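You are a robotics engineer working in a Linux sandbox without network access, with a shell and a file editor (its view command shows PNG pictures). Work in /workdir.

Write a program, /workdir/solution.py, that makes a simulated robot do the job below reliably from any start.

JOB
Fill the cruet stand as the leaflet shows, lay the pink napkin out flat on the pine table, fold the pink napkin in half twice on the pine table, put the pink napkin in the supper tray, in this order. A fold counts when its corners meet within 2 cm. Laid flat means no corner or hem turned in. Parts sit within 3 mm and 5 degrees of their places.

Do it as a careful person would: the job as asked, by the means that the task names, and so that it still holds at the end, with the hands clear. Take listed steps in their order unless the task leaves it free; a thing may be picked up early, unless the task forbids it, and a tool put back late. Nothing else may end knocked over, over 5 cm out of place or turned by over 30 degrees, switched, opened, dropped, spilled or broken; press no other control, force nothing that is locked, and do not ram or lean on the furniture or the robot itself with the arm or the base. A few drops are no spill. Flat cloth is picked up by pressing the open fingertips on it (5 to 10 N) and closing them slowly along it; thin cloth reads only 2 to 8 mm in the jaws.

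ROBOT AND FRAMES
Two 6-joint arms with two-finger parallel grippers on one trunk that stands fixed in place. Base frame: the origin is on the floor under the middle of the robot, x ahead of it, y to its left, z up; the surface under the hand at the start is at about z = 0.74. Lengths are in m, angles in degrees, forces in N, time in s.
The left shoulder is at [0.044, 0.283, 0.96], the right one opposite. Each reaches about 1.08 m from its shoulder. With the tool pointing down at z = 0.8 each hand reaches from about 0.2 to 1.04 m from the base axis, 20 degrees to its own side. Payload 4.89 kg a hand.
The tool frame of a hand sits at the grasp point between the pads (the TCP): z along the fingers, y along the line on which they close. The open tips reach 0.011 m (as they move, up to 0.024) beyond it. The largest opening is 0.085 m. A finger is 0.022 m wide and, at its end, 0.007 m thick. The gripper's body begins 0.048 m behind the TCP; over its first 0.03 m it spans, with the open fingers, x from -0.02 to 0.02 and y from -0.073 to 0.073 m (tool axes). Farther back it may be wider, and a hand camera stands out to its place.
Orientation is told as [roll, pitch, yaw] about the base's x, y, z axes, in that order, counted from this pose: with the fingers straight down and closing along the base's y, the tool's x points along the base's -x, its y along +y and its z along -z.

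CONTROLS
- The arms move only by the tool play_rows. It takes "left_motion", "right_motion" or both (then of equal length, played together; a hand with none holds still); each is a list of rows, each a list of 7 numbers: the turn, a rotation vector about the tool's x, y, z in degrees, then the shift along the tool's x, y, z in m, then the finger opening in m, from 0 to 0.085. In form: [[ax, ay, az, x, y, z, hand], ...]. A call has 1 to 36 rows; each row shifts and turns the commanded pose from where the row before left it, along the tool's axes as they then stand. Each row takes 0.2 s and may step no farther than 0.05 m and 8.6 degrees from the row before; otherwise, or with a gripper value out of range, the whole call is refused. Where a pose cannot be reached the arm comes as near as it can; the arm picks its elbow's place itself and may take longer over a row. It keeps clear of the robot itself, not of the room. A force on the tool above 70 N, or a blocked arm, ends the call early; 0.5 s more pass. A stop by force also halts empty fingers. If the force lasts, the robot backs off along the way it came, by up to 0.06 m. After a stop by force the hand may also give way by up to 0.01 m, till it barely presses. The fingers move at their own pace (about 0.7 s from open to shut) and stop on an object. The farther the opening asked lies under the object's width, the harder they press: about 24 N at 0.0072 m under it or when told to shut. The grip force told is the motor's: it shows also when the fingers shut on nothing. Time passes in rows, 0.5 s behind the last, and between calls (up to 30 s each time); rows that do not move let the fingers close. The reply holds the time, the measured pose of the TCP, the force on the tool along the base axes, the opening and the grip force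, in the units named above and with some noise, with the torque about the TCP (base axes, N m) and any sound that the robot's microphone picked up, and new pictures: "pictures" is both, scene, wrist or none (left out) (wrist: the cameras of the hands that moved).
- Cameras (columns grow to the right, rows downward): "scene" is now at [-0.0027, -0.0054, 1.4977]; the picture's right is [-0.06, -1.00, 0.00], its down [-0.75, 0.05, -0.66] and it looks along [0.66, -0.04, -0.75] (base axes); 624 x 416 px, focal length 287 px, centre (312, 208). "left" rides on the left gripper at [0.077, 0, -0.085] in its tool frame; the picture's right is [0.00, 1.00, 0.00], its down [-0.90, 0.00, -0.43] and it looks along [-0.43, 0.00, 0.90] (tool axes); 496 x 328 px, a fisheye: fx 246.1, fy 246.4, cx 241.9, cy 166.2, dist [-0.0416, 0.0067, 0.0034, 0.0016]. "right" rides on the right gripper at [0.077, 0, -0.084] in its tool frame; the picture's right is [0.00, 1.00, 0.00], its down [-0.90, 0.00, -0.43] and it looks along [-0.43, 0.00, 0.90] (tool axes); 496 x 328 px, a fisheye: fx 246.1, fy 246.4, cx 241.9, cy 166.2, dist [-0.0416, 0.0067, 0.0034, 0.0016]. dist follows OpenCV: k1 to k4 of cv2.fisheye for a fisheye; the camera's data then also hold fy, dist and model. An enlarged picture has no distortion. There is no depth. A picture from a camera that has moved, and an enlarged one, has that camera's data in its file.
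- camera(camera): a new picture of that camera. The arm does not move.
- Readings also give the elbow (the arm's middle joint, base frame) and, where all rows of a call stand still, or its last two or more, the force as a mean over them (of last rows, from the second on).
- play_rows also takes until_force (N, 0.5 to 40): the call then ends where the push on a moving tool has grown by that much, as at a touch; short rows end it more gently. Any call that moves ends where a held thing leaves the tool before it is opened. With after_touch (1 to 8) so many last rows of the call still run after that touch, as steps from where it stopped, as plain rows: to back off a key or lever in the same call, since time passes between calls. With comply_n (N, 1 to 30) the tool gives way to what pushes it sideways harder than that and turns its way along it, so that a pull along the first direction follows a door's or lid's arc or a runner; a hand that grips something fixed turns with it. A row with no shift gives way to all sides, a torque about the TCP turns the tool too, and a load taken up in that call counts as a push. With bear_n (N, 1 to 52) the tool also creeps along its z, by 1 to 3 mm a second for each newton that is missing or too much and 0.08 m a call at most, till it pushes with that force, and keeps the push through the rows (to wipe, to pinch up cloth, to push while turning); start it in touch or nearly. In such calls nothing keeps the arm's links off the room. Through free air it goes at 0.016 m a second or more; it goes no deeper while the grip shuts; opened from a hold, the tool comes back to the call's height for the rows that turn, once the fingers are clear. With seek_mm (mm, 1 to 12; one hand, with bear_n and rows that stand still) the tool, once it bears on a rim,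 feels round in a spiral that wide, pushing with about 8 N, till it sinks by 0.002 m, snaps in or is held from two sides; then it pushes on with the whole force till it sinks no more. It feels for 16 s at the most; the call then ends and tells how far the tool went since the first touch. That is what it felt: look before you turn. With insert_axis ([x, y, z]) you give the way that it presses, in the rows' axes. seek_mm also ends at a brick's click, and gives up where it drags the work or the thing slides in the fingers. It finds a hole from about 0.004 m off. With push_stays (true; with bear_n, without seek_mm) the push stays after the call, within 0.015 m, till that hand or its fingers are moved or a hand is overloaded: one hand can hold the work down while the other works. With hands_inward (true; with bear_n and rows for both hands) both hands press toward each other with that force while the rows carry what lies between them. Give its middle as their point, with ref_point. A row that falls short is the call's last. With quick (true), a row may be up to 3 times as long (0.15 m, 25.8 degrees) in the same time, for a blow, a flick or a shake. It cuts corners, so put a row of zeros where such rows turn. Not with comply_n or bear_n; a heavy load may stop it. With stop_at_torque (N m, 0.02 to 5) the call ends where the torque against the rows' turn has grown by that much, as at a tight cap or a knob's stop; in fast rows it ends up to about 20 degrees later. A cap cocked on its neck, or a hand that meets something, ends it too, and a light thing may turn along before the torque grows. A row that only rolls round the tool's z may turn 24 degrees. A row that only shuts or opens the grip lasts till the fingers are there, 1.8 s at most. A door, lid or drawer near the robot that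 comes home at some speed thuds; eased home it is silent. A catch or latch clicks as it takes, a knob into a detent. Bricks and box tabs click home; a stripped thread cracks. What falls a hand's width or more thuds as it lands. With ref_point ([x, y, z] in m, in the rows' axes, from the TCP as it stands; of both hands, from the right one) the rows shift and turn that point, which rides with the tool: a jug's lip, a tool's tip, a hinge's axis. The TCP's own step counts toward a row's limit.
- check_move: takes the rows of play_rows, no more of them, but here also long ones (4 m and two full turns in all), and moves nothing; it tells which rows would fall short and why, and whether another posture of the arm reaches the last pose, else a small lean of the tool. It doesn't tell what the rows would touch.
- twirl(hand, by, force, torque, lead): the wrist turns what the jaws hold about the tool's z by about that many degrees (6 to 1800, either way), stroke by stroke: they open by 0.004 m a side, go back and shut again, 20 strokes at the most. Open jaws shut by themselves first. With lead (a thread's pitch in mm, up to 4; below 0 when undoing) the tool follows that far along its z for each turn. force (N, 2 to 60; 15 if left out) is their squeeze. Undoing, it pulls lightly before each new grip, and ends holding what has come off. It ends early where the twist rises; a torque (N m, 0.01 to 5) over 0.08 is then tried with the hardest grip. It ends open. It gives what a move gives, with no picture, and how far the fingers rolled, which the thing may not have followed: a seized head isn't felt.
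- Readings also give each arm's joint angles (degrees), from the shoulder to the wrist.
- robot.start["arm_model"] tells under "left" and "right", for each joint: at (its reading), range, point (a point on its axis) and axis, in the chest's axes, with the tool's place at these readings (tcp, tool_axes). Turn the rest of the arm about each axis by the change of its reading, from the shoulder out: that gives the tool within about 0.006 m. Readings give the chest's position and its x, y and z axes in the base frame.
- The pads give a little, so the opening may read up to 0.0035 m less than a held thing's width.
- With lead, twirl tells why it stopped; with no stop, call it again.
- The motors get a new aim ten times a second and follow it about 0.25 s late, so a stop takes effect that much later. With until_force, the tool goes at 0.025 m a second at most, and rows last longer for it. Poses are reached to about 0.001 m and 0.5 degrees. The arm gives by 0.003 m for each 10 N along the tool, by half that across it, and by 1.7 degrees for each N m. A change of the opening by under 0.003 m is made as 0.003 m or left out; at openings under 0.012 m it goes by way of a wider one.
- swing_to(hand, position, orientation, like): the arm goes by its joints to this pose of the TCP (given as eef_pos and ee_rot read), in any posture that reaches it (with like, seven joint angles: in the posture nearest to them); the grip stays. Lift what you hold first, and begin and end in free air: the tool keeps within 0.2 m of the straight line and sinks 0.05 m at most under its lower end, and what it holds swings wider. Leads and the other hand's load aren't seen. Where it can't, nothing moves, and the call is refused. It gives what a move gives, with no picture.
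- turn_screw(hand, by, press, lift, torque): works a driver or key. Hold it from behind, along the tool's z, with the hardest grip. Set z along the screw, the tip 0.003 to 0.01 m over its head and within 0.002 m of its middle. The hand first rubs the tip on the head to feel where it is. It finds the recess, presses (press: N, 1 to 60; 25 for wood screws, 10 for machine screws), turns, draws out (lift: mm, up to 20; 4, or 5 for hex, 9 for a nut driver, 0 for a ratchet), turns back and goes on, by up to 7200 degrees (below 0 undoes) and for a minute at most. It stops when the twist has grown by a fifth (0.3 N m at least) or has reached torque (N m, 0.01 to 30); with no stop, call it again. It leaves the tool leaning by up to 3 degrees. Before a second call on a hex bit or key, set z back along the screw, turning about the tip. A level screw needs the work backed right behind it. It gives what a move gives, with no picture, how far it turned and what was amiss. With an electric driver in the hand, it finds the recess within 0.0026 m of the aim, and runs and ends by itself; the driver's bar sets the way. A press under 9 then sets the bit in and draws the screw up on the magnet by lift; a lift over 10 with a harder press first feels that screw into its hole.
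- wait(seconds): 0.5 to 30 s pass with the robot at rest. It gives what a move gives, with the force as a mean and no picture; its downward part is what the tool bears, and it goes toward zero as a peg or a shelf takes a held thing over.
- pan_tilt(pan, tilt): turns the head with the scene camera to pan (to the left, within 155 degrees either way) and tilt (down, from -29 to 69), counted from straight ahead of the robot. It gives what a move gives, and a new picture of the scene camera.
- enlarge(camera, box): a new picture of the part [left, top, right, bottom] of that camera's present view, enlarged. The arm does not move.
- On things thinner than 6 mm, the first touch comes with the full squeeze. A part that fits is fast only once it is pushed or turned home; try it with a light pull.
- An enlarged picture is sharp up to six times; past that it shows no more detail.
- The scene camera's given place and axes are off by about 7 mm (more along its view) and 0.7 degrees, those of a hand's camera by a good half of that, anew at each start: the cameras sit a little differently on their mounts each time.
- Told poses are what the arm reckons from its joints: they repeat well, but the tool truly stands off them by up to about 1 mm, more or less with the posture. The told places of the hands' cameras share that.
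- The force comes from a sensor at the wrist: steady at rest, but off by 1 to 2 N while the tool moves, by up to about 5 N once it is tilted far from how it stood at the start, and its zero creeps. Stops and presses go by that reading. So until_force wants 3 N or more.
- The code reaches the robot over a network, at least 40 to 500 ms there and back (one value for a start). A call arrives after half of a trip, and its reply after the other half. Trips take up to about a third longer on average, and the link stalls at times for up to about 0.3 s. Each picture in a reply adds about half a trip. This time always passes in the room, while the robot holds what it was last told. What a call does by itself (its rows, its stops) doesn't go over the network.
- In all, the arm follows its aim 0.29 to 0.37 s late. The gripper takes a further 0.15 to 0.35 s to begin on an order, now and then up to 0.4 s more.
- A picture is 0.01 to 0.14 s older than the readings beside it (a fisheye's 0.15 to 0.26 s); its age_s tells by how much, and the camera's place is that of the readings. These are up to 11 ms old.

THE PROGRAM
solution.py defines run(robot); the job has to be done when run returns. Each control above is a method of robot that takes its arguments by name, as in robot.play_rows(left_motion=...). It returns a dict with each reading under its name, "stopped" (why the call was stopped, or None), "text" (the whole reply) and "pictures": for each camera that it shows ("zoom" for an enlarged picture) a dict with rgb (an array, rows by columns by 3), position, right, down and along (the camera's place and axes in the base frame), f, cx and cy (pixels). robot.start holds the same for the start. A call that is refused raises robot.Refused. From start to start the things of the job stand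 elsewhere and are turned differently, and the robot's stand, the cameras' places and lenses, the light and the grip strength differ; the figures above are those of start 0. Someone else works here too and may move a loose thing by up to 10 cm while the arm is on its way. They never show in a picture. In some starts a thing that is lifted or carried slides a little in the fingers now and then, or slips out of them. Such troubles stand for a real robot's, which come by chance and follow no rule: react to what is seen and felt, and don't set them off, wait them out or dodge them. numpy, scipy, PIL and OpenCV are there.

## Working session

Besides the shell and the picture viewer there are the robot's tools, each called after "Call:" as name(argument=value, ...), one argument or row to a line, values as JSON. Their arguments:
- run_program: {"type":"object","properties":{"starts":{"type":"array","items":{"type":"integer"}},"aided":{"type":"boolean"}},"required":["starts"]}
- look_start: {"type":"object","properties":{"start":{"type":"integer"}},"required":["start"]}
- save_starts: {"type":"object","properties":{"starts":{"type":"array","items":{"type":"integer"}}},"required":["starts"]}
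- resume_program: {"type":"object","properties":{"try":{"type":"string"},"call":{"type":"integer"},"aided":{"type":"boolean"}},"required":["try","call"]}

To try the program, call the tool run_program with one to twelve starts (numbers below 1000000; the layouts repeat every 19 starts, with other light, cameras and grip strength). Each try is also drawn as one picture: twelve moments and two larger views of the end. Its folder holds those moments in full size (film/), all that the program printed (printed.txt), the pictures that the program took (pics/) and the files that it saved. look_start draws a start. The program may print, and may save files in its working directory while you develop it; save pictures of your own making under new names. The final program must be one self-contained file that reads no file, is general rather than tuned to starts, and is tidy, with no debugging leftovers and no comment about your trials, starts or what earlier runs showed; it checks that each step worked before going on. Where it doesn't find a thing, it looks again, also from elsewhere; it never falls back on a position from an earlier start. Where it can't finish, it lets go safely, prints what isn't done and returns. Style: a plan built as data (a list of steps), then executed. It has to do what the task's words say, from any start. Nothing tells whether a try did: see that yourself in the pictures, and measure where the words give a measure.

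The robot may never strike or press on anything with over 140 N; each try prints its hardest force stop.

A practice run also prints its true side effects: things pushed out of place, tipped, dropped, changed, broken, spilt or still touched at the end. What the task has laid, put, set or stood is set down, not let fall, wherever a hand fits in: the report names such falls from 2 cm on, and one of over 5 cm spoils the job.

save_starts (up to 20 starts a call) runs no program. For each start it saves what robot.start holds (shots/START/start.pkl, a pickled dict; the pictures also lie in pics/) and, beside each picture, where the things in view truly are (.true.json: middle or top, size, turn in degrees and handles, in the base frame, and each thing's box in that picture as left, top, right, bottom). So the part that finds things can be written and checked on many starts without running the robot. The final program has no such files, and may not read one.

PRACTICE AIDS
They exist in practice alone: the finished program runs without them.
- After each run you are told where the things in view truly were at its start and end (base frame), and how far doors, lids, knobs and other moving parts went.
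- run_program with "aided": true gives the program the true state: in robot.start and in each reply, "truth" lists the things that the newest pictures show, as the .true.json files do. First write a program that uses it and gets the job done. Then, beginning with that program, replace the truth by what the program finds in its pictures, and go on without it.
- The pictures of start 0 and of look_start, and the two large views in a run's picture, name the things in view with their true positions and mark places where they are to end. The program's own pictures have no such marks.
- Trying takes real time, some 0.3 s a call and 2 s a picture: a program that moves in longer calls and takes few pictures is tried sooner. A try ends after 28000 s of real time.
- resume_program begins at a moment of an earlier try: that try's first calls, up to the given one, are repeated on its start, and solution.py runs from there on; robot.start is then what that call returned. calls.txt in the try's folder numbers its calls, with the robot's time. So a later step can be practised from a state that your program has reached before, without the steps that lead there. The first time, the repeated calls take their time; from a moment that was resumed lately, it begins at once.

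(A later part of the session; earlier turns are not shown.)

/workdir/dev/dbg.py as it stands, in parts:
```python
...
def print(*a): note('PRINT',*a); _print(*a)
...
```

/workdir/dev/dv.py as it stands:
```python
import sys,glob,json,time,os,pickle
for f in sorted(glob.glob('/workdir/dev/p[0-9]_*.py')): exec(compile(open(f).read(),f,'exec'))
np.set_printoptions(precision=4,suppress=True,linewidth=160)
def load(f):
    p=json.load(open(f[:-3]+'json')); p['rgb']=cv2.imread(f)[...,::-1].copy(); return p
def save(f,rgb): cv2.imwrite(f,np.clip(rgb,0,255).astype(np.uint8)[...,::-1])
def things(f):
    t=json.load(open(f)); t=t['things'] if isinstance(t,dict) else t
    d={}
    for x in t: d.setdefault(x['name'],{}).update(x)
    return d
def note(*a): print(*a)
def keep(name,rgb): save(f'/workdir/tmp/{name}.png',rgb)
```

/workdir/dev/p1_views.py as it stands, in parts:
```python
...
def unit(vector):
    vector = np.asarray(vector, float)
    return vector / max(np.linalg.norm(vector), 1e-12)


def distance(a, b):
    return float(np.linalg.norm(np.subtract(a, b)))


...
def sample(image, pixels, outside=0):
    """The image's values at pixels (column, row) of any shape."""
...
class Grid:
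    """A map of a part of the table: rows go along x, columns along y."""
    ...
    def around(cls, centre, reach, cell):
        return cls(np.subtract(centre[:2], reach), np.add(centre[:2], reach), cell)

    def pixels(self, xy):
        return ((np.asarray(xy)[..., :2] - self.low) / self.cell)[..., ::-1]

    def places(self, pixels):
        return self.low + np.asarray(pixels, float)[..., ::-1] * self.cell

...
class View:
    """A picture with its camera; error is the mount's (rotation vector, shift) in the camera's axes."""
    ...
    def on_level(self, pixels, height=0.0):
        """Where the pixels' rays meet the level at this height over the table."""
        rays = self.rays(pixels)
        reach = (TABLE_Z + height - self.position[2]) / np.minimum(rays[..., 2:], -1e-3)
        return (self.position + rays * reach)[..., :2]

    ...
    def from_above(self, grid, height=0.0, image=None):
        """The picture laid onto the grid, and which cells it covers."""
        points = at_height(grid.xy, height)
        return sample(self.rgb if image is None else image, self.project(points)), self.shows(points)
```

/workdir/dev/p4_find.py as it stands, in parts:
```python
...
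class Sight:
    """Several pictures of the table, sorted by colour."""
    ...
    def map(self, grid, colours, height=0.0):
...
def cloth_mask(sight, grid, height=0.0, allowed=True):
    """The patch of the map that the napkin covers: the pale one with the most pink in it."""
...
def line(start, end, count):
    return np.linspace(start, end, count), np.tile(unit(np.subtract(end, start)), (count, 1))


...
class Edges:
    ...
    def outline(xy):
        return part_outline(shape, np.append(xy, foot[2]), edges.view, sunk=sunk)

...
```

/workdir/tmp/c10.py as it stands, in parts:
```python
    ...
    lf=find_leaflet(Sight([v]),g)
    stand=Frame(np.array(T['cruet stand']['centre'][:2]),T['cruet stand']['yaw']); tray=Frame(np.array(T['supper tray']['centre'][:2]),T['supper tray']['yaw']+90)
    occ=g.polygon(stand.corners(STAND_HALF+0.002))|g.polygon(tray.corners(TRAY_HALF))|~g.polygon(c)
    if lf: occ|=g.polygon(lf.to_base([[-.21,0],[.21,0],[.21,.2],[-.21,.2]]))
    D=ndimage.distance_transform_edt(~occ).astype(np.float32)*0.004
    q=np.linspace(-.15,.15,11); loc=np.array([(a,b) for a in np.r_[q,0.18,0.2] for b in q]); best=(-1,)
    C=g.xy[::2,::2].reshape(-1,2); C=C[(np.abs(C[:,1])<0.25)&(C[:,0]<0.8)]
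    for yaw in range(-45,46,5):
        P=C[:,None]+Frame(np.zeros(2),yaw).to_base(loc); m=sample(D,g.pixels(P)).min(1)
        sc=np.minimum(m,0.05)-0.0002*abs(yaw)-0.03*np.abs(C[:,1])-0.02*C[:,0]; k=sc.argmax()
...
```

View /workdir/tmp/a.png

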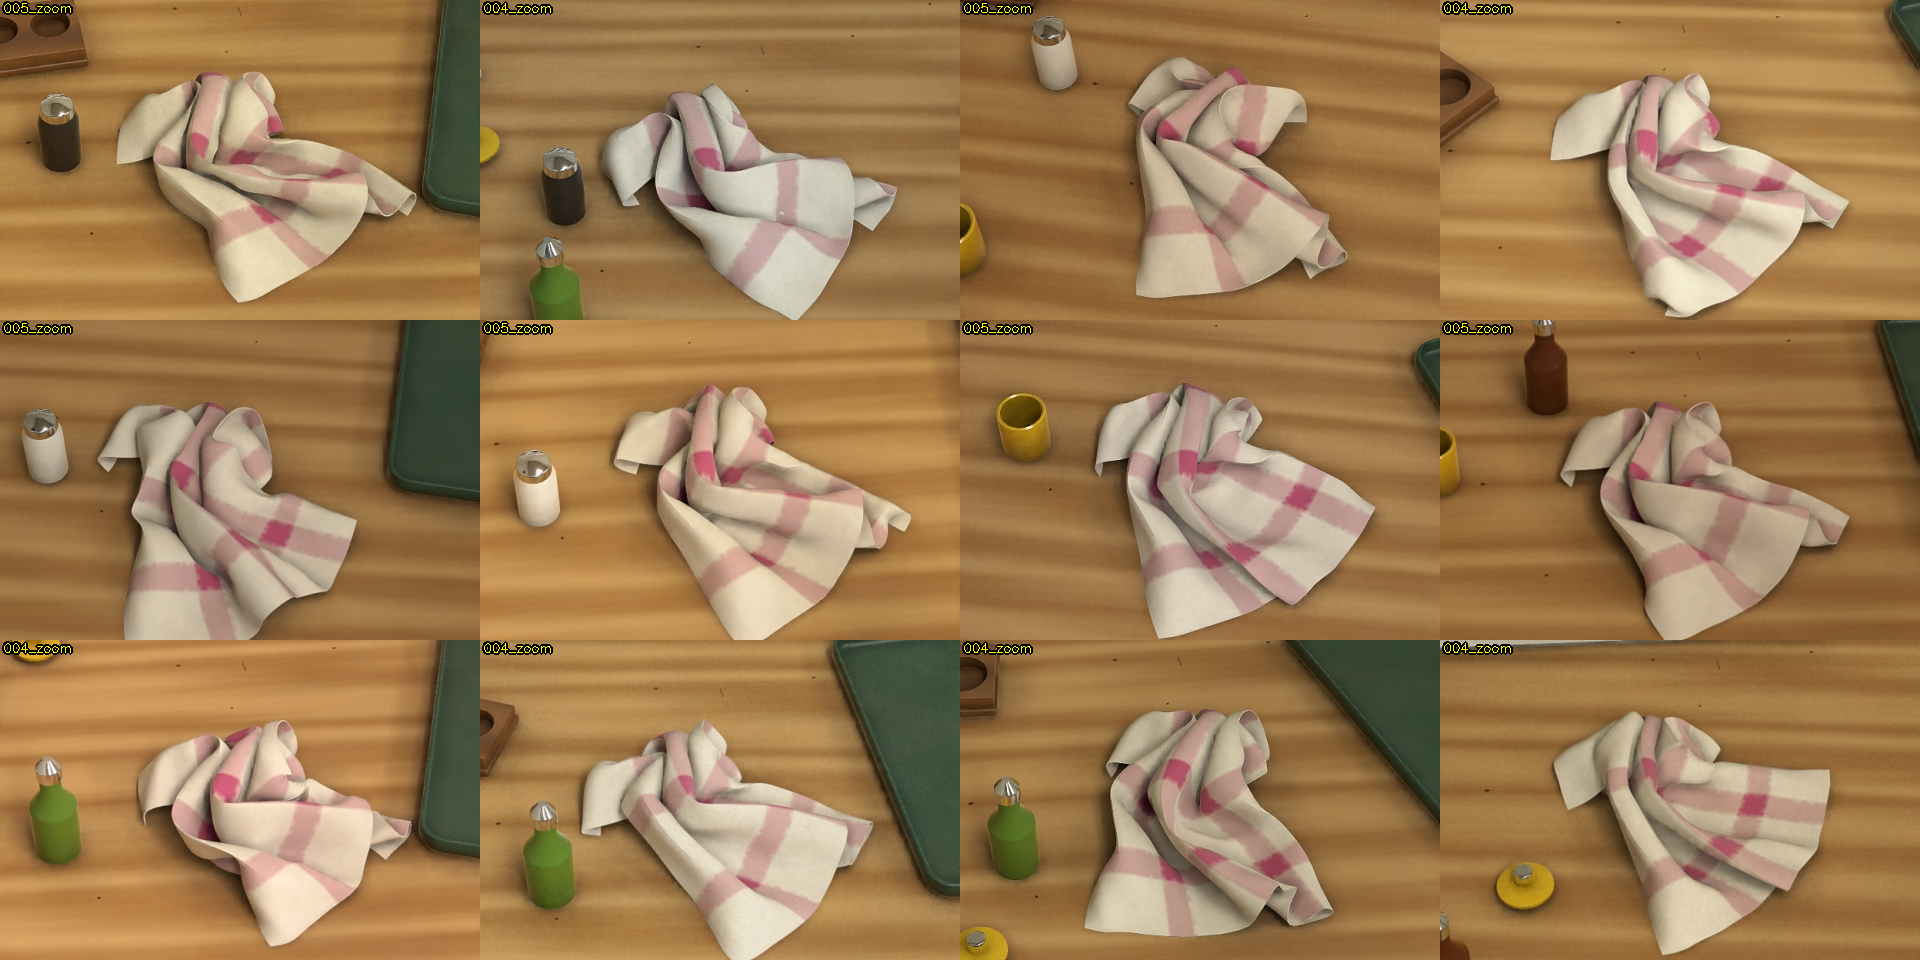

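```bash
cd /workdir; sed -i "s/T\['supper tray'\]\['centre'\]/(T['supper tray'].get('centre') or T['supper tray']['top'])/; s/D=ndimage.distance_transform_edt(~occ).astype(np.float32)\*0.004/D=(ndimage.distance_transform_edt(~occ)-ndimage.distance_transform_edt(occ)).astype(np.float32)*0.004/; s/np.r_\[q,0.18,0.2\]/q/; s/g.pixels(P))/g.pixels(P),-1)/; s/np.abs(C\[:,1\])<0.25/np.abs(C[:,1])<0.3/" tmp/c10.py; python3 tmp/c10.py | cut -c1-110
```

```text
0 margin 0.010 Frame(centre=array([ 0.616, -0.066]), yaw=0) [0.147 0.197] Frame(centre=array([0.912, 0.098]), 
1 margin 0.050 Frame(centre=array([0.656, 0.   ]), yaw=0) [0.137 0.137] Frame(centre=array([0.924, 0.14 ]), ya
2 margin 0.050 Frame(centre=array([0.556, 0.044]), yaw=0) [0.248 0.211] Frame(centre=array([0.86 , 0.236]), ya
3 margin 0.026 Frame(centre=array([ 0.632, -0.038]), yaw=0) [0.145 0.173] Frame(centre=array([0.916, 0.114]), 
4 margin 0.043 Frame(centre=array([0.67 , 0.082]), yaw=-10) [0.121 0.124] Frame(centre=array([ 1.062, -0.33 ])
5 margin 0.050 Frame(centre=array([ 0.572, -0.114]), yaw=-5) [0.146 0.269] Frame(centre=array([0.856, 0.09 ]),
6 margin 0.050 Frame(centre=array([0.606, 0.084]), yaw=0) [0.212 0.147] Frame(centre=array([0.906, 0.332]), ya
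7 margin 0.050 Frame(centre=array([ 0.706, -0.042]), yaw=0) [0.074 0.103] Frame(centre=array([0.978, 0.074]), 
8 margin 0.042 Frame(centre=array([ 0.696, -0.042]), yaw=-15) [0.039 0.161] Frame(centre=array([0.94 , 0.006])
9 margin 0.003 Frame(centre=array([ 0.624, -0.04 ]), yaw=5) [0.167 0.166] Frame(centre=array([0.92, 0.24]), ya
10 margin 0.018 Frame(centre=array([ 0.574, -0.002]), yaw=0) [0.213 0.215] Frame(centre=array([0.89 , 0.166]),
11 margin 0.050 Frame(centre=array([0.656, 0.002]), yaw=0) [0.138 0.136] Frame(centre=array([0.884, 0.114]), y
12 margin 0.038 Frame(centre=array([0.648, 0.052]), yaw=0) [0.162 0.124] Frame(centre=array([0.94, 0.28]), yaw
13 margin 0.030 Frame(centre=array([ 0.59 , -0.074]), yaw=0) [0.167 0.225] Frame(centre=array([ 0.79 , -0.006]
14 margin 0.050 Frame(centre=array([0.656, 0.002]), yaw=0) [0.138 0.136] Frame(centre=array([0.908, 0.174]), y
15 margin 0.031 Frame(centre=array([ 0.722, -0.058]), yaw=-15) [0.009 0.139] Frame(centre=array([0.994, 0.034]
16 margin 0.009 Frame(centre=array([ 0.63 , -0.122]), yaw=15) [0.158 0.159] Frame(centre=array([0.894, 0.114])
17 margin 0.000 Frame(centre=array([ 0.558, -0.07 ]), yaw=0) [0.197 0.255] Frame(centre=array([0.862, 0.266]),
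18 margin 0.050 Frame(centre=array([0.706, 0.09 ]), yaw=0) [0.116 0.055] Frame(centre=array([0.986, 0.182]), y
```

View /workdir/tmp/a.png

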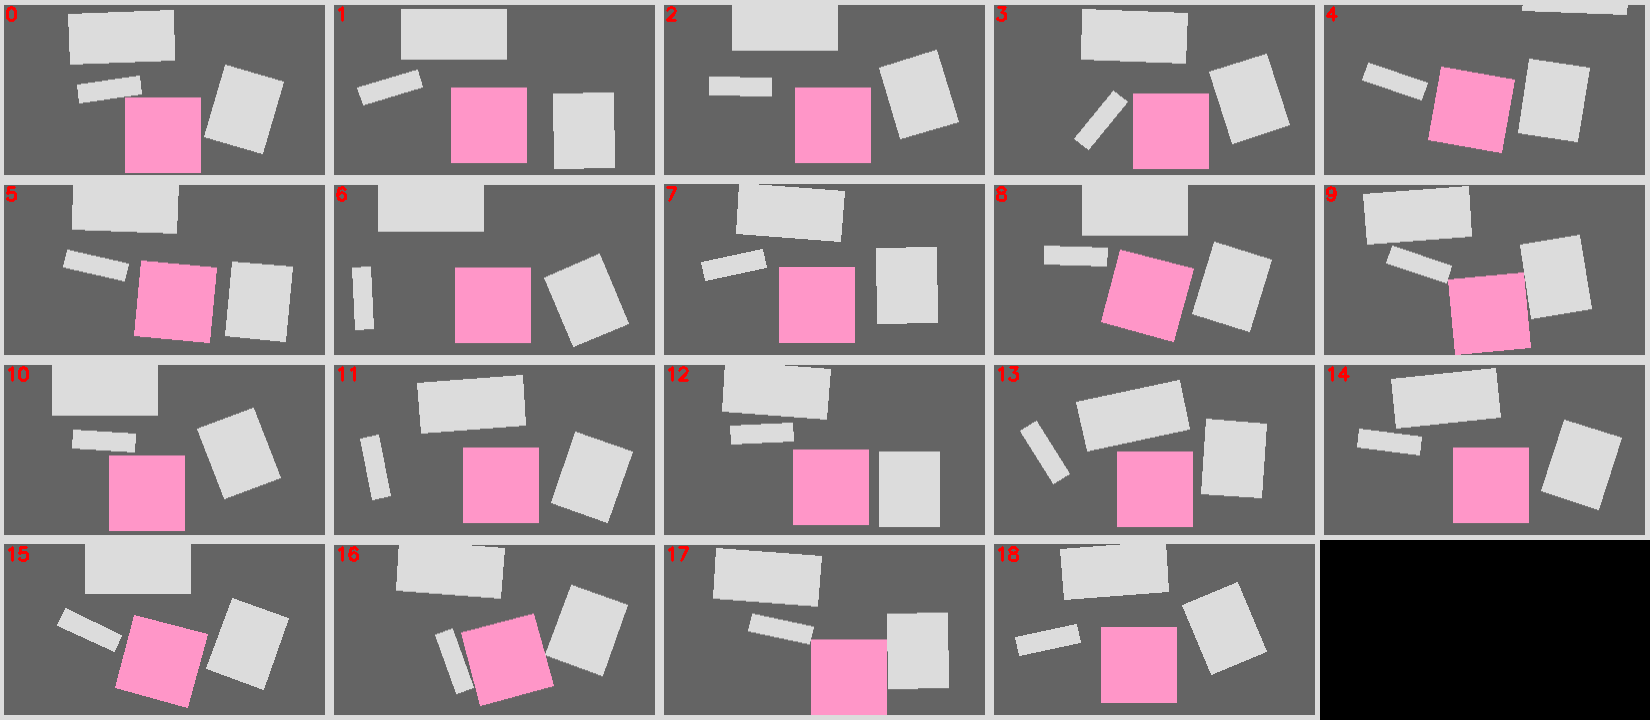

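```bash
cd /workdir; cat > dev/p7_cloth.py <<'E'


# ---------------------------------------------------------------- seeing the napkin

NAPKIN = 0.3
STRIPES, STRIPE_HALF = (0.05, 0.15, 0.25), 0.011
CLOTH_CELL = 0.001

# inward: the unit vector that halves the corner; merit: near 1 for a true corner that lies open.
Corner = namedtuple("Corner", "tip inward merit")


def meeting_point(first, second):
    """Where the straight lines through two sets of points cross."""
    normals = [np.linalg.svd(points - points.mean(0))[2][1] for points in (first, second)]
    if abs(np.linalg.det(normals)) < 0.3:
        return (first[0] + second[0]) / 2
    return np.linalg.solve(normals, [normal @ points.mean(0) for normal, points in zip(normals, (first, second))])


class Cloth:
    """The napkin from above: its patch on a fine map, its outline in steps of 1 mm, and its corners."""

    def __init__(self, grid, mask, pink):
        self.grid, self.mask, self.pink = grid, mask, pink
        self.area = float(mask.sum()) * grid.cell ** 2
        self.centre = grid.xy[mask].mean(0)
        contour = max(cv2.findContours(mask.astype(np.uint8), cv2.RETR_EXTERNAL, cv2.CHAIN_APPROX_NONE)[0], key=len)
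        points = ndimage.gaussian_filter1d(grid.places(contour[:, 0]), 1.5, axis=0, mode="wrap")
        if cv2.contourArea(points.astype(np.float32), oriented=True) < 0:
            points = points[::-1]
        points = np.vstack([points, points[:1]])
        length = np.append(0, np.cumsum(np.linalg.norm(np.diff(points, axis=0), axis=1)))
        self.outline = np.column_stack([np.interp(np.arange(0, length[-1], 0.001), length, column) for column in points.T])
        self.corners = self._find_corners()

    def _stretch(self, start, first, last):
        """The outline from so many to so many mm beyond a point of it; counter-clockwise if they are positive."""
        return self.outline[(start + np.arange(first, last, np.sign(last - first))) % len(self.outline)]

    def _angles(self, span):
        ahead, behind = (np.roll(self.outline, shift, 0) - self.outline for shift in (-span, span))
        return np.degrees(np.arctan2(behind[:, 1], behind[:, 0]) - np.arctan2(ahead[:, 1], ahead[:, 0])) % 360

    def _stripe_match(self, index, way):
        """How well the outline on one side of a point shows a hem's first stripe."""
        hem = self._stretch(index, 0, 92 * way)
        along = way * (self._stretch(index, 3 * way, 95 * way) - self._stretch(index, -3 * way, 89 * way))
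        inside = hem + 0.005 * along[:, ::-1] * [-1, 1] / np.linalg.norm(along, axis=1, keepdims=True)
        pink = sample(self.pink, self.grid.pixels(inside))
        return float(max(pink[start:start + 12].mean() for start in range(36, 50)) - pink[6:28].mean() - 0.5 * pink[72:88].mean())

    def _find_corners(self):
        near, far = self._angles(10), self._angles(26)
        blunt = (near + far) / 2
        corners = []
        for index in np.flatnonzero((blunt == ndimage.minimum_filter1d(blunt, 41, mode="wrap")) & (blunt < 135)):
            sides = [self._stretch(index, 4 * way, 22 * way) for way in (1, -1)]
            tip = meeting_point(*sides)
            tip = tip if distance(tip, self.outline[index]) < 0.004 else self.outline[index]
            inward = unit(sum(unit(side[-1] - tip) for side in sides))
            square = np.exp(-((near[index] - 95) / 30) ** 2 - ((far[index] - 92) / 35) ** 2)
            stripes = np.mean([max(self._stripe_match(index, way), 0.0) for way in (1, -1)])
            corners.append(Corner(tip, inward, float(0.4 * square + 0.3 * stripes + 0.3 * square * stripes)))
        return sorted(corners, key=lambda corner: -corner.merit)


def see_cloth(sight, grid, allowed=True):
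    mask = cloth_mask(sight, grid, 0.002, allowed)
    return None if mask is None else Cloth(grid, mask, sight.map(grid, ["pink"], 0.002))
E
cat >> dev/dv.py <<'E'
def draw_cloth(view,c,extra=()):
    im=np.ascontiguousarray(view.from_above(c.grid,0.002)[0]); px=lambda p:tuple(np.round(c.grid.pixels(p)).astype(int))
    for p in c.outline[::4]: cv2.circle(im,px(p),0,(0,0,255),-1)
    for k in c.corners: cv2.line(im,px(k.tip),px(k.tip+0.02*k.inward),(0,120,0),1)
    for p in extra: cv2.circle(im,px(np.array(p)),3,(255,0,0),1)
    im=np.ascontiguousarray(im[::-1,::-1]); H,W=im.shape[:2]
    for k in c.corners: x,y=px(k.tip-0.012*k.inward); cv2.putText(im,f'{k.merit:.2f}',(W-x-15,H-y+4),0,0.45,(0,0,0),1,cv2.LINE_AA)
    return im
E
cat > tmp/c11.py <<'E'
exec(open('dev/dv.py').read())
F=[sorted(glob.glob(f'runs/004_start{s}/pics/*zoom.png'))[-1] for s in range(12)]+[sorted(glob.glob(f'runs/005_start{s}/pics/*zoom.png'))[k] for s,k in((14,0),(2,0),(3,0),(14,-1),(3,-1),(12,0),(17,0),(18,0))]
ims=[]
for f in F:
    v=View(load(f)); g=Grid.around(v.on_level([312,208]),0.19,0.001); c=see_cloth(Sight([v]),g); ims.append(draw_cloth(v,c)[:380,:380])
    if f==F[15]:
        print(np.round(c.pink[290,::2],1)); print([k.tip for k in c.corners])
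save('tmp/a.png',np.vstack([np.hstack(ims[i:i+5]) for i in range(0,20,5)]))
E
python3 tmp/c11.py
```

```text
[0.  0.  0.  0.  0.  0.  0.  0.  0.  0.  0.  0.  0.  0.  0.  0.  0.  0.  0.  0.  0.  0.  0.  0.  0.  0.  0.1 0.1 0.  0.  0.1 0.1 0.1 0.1 0.1 0.2 0.2 0.2 0.2
 0.3 0.4 0.4 0.4 0.4 0.3 0.2 0.1 0.  0.  0.1 0.6 1.  1.  1.  1.  1.  1.  1.  0.9 0.8 0.3 0.  0.  0.  0.  0.  0.  0.  0.  0.  0.  0.  0.  0.  0.  0.  0.  0.
 0.  0.  0.  0.  0.  0.  0.  0.  0.  0.  0.  0.  0.  0.  0.  0.  0.1 0.6 0.9 0.9 0.9 0.9 1.  1.  1.  0.9 0.6 0.1 0.  0.  0.  0.  0.  0.  0.  0.  0.  0.  0.
 0.  0.  0.  0.  0.  0.  0.  0.  0.  0.  0.  0.  0.  0.  0.  0.  0.  0.  0.  0.  0.  0.  0.4 0.9 1.  1.  0.9 1.  1.  0.9 0.2 0.1 0.4 0.8 0.9 0.9 0.9 0.9 0.9
 0.9 1.  0.9 0.9 0.9 0.9 0.7 0.  0.  0.  0.  0.  0.  0.  0.  0.  0.  0.  0.  0.  0.  0.  0.  0.  0.  0.  0.  0.  0.  0.  0.  0.  0.  0. ]
[array([ 0.8039, -0.1762]), array([0.4866, 0.1001]), array([0.7605, 0.1328]), array([ 0.508 , -0.2014])]
```

View /workdir/tmp/a.png

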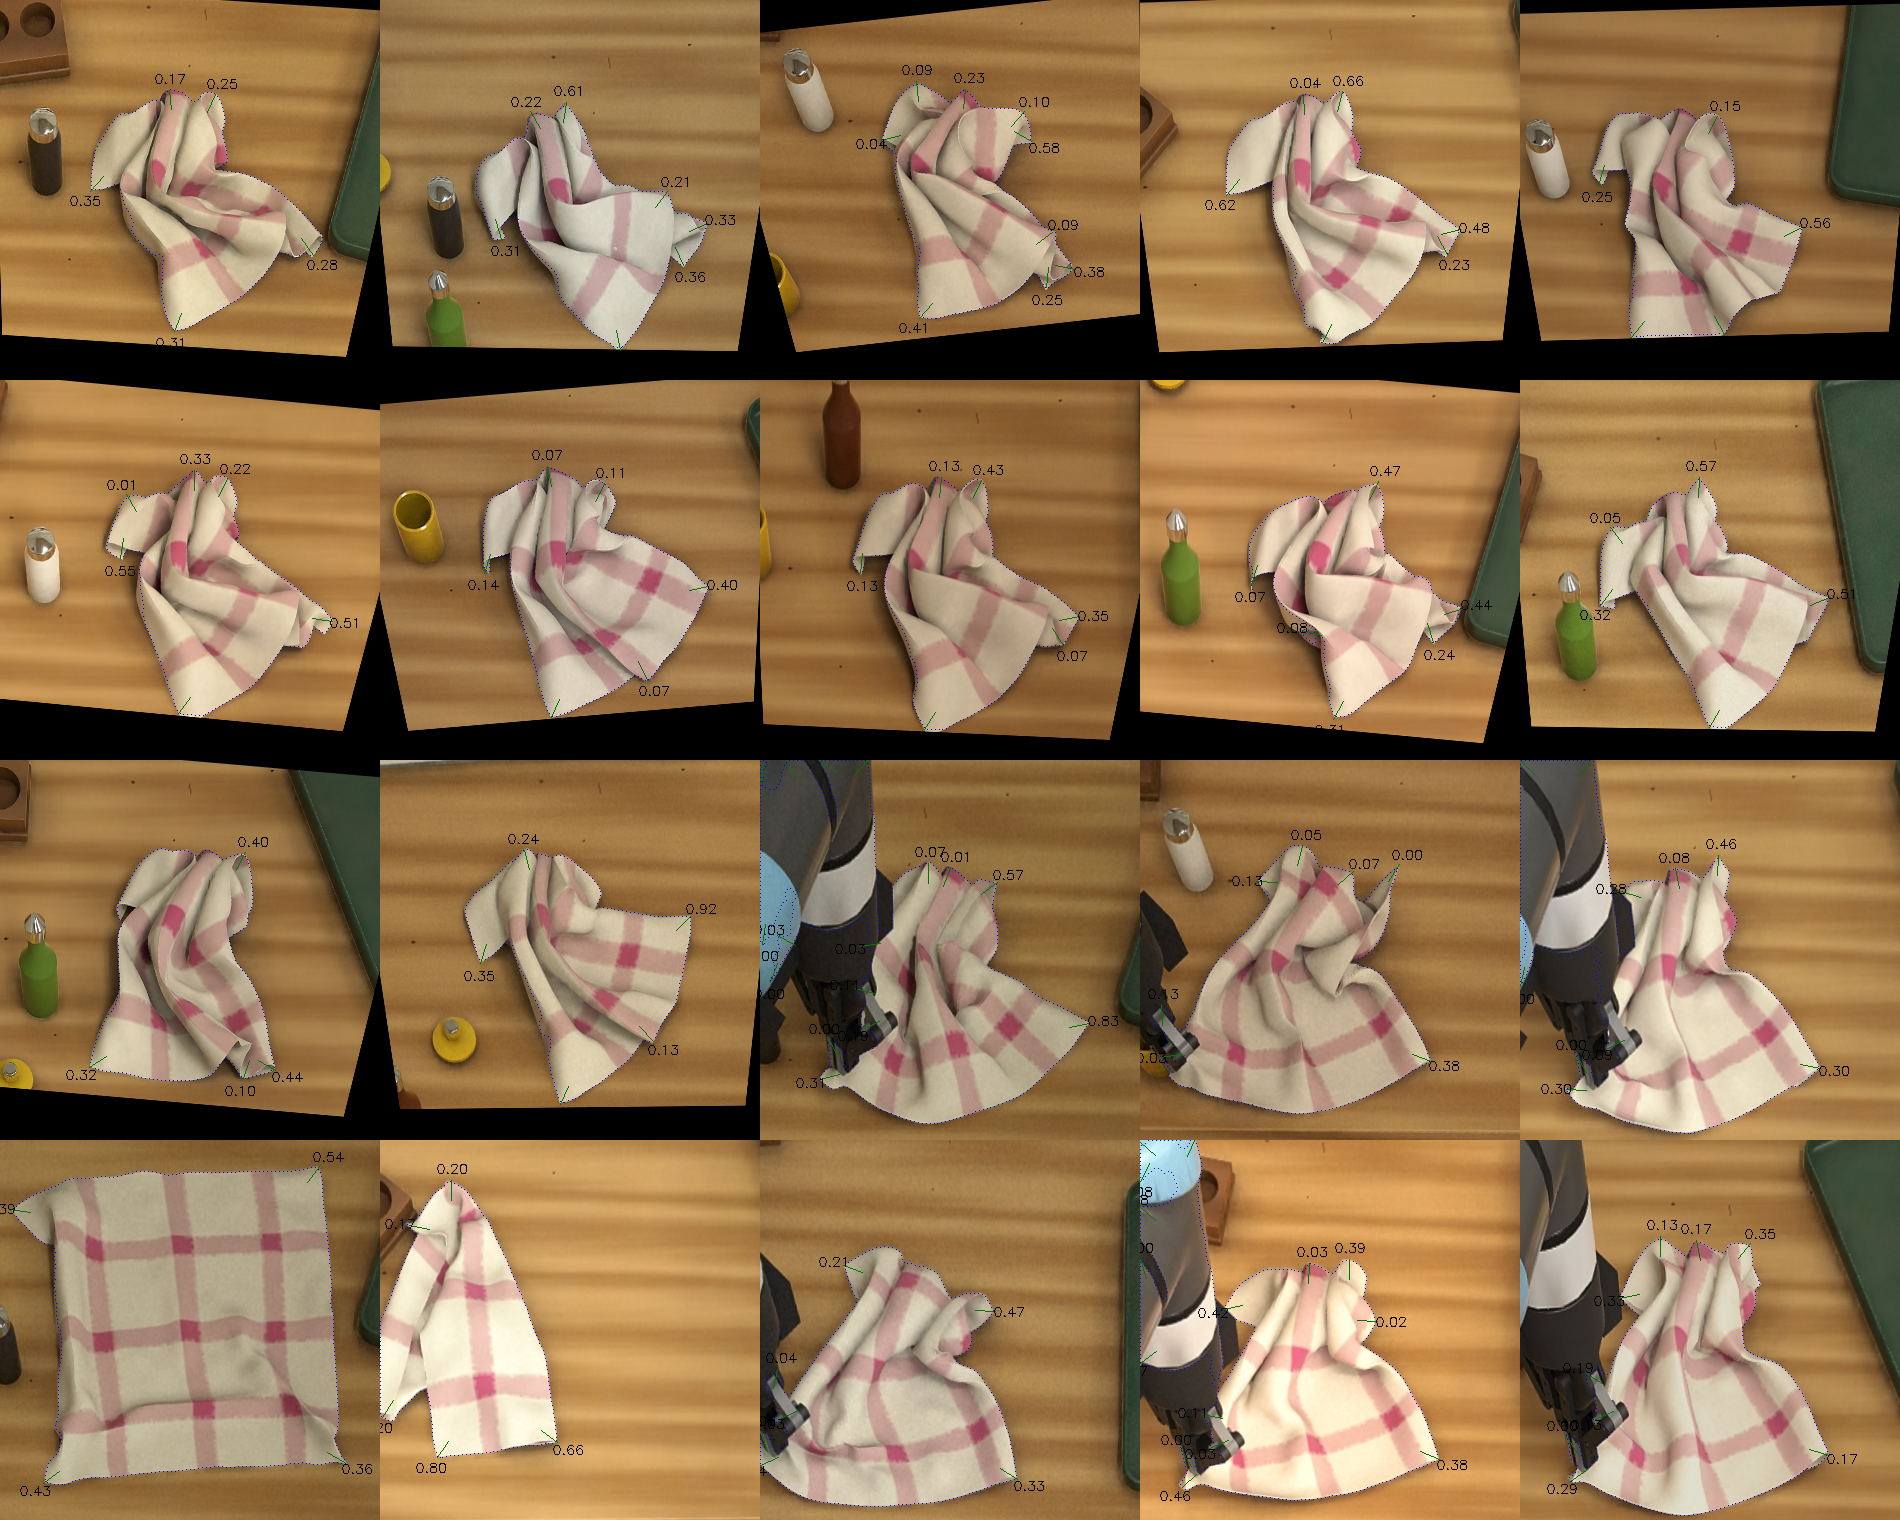

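```bash
cd /workdir; python3 - <<'E'
s=open('dev/p7_cloth.py').read()
s=s.replace("STRIPES, STRIPE_HALF = (0.05, 0.15, 0.25), 0.011","STRIPES, STRIPE_HALF = (0.062, 0.15, 0.238), 0.009")
s=s.replace('''        hem = self._stretch(index, 0, 92 * way)
        along = way * (self._stretch(index, 3 * way, 95 * way) - self._stretch(index, -3 * way, 89 * way))''','''        hem = self._stretch(index, 0, 110 * way)
        along = way * (self._stretch(index, 3 * way, 113 * way) - self._stretch(index, -3 * way, 107 * way))''')
s=s.replace("range(36, 50)) - pink[6:28].mean() - 0.5 * pink[72:88].mean())","range(46, 68)) - 2 * pink[6:40].mean() - 0.5 * pink[90:].mean())")
s=s.replace("near, far = self._angles(10), self._angles(26)\n        blunt = (near + far) / 2","near, far = self._angles(12), self._angles(40)\n        blunt = (2 * near + far) / 3")
s=s.replace("np.exp(-((near[index] - 95) / 30) ** 2 - ((far[index] - 92) / 35) ** 2)","np.exp(-((near[index] - 93) / 35) ** 2 - ((far[index] - 86) / 35) ** 2)")
open('dev/p7_cloth.py','w').write(s)
E
python3 tmp/c11.py >/dev/null
```

```text
(no output)
```

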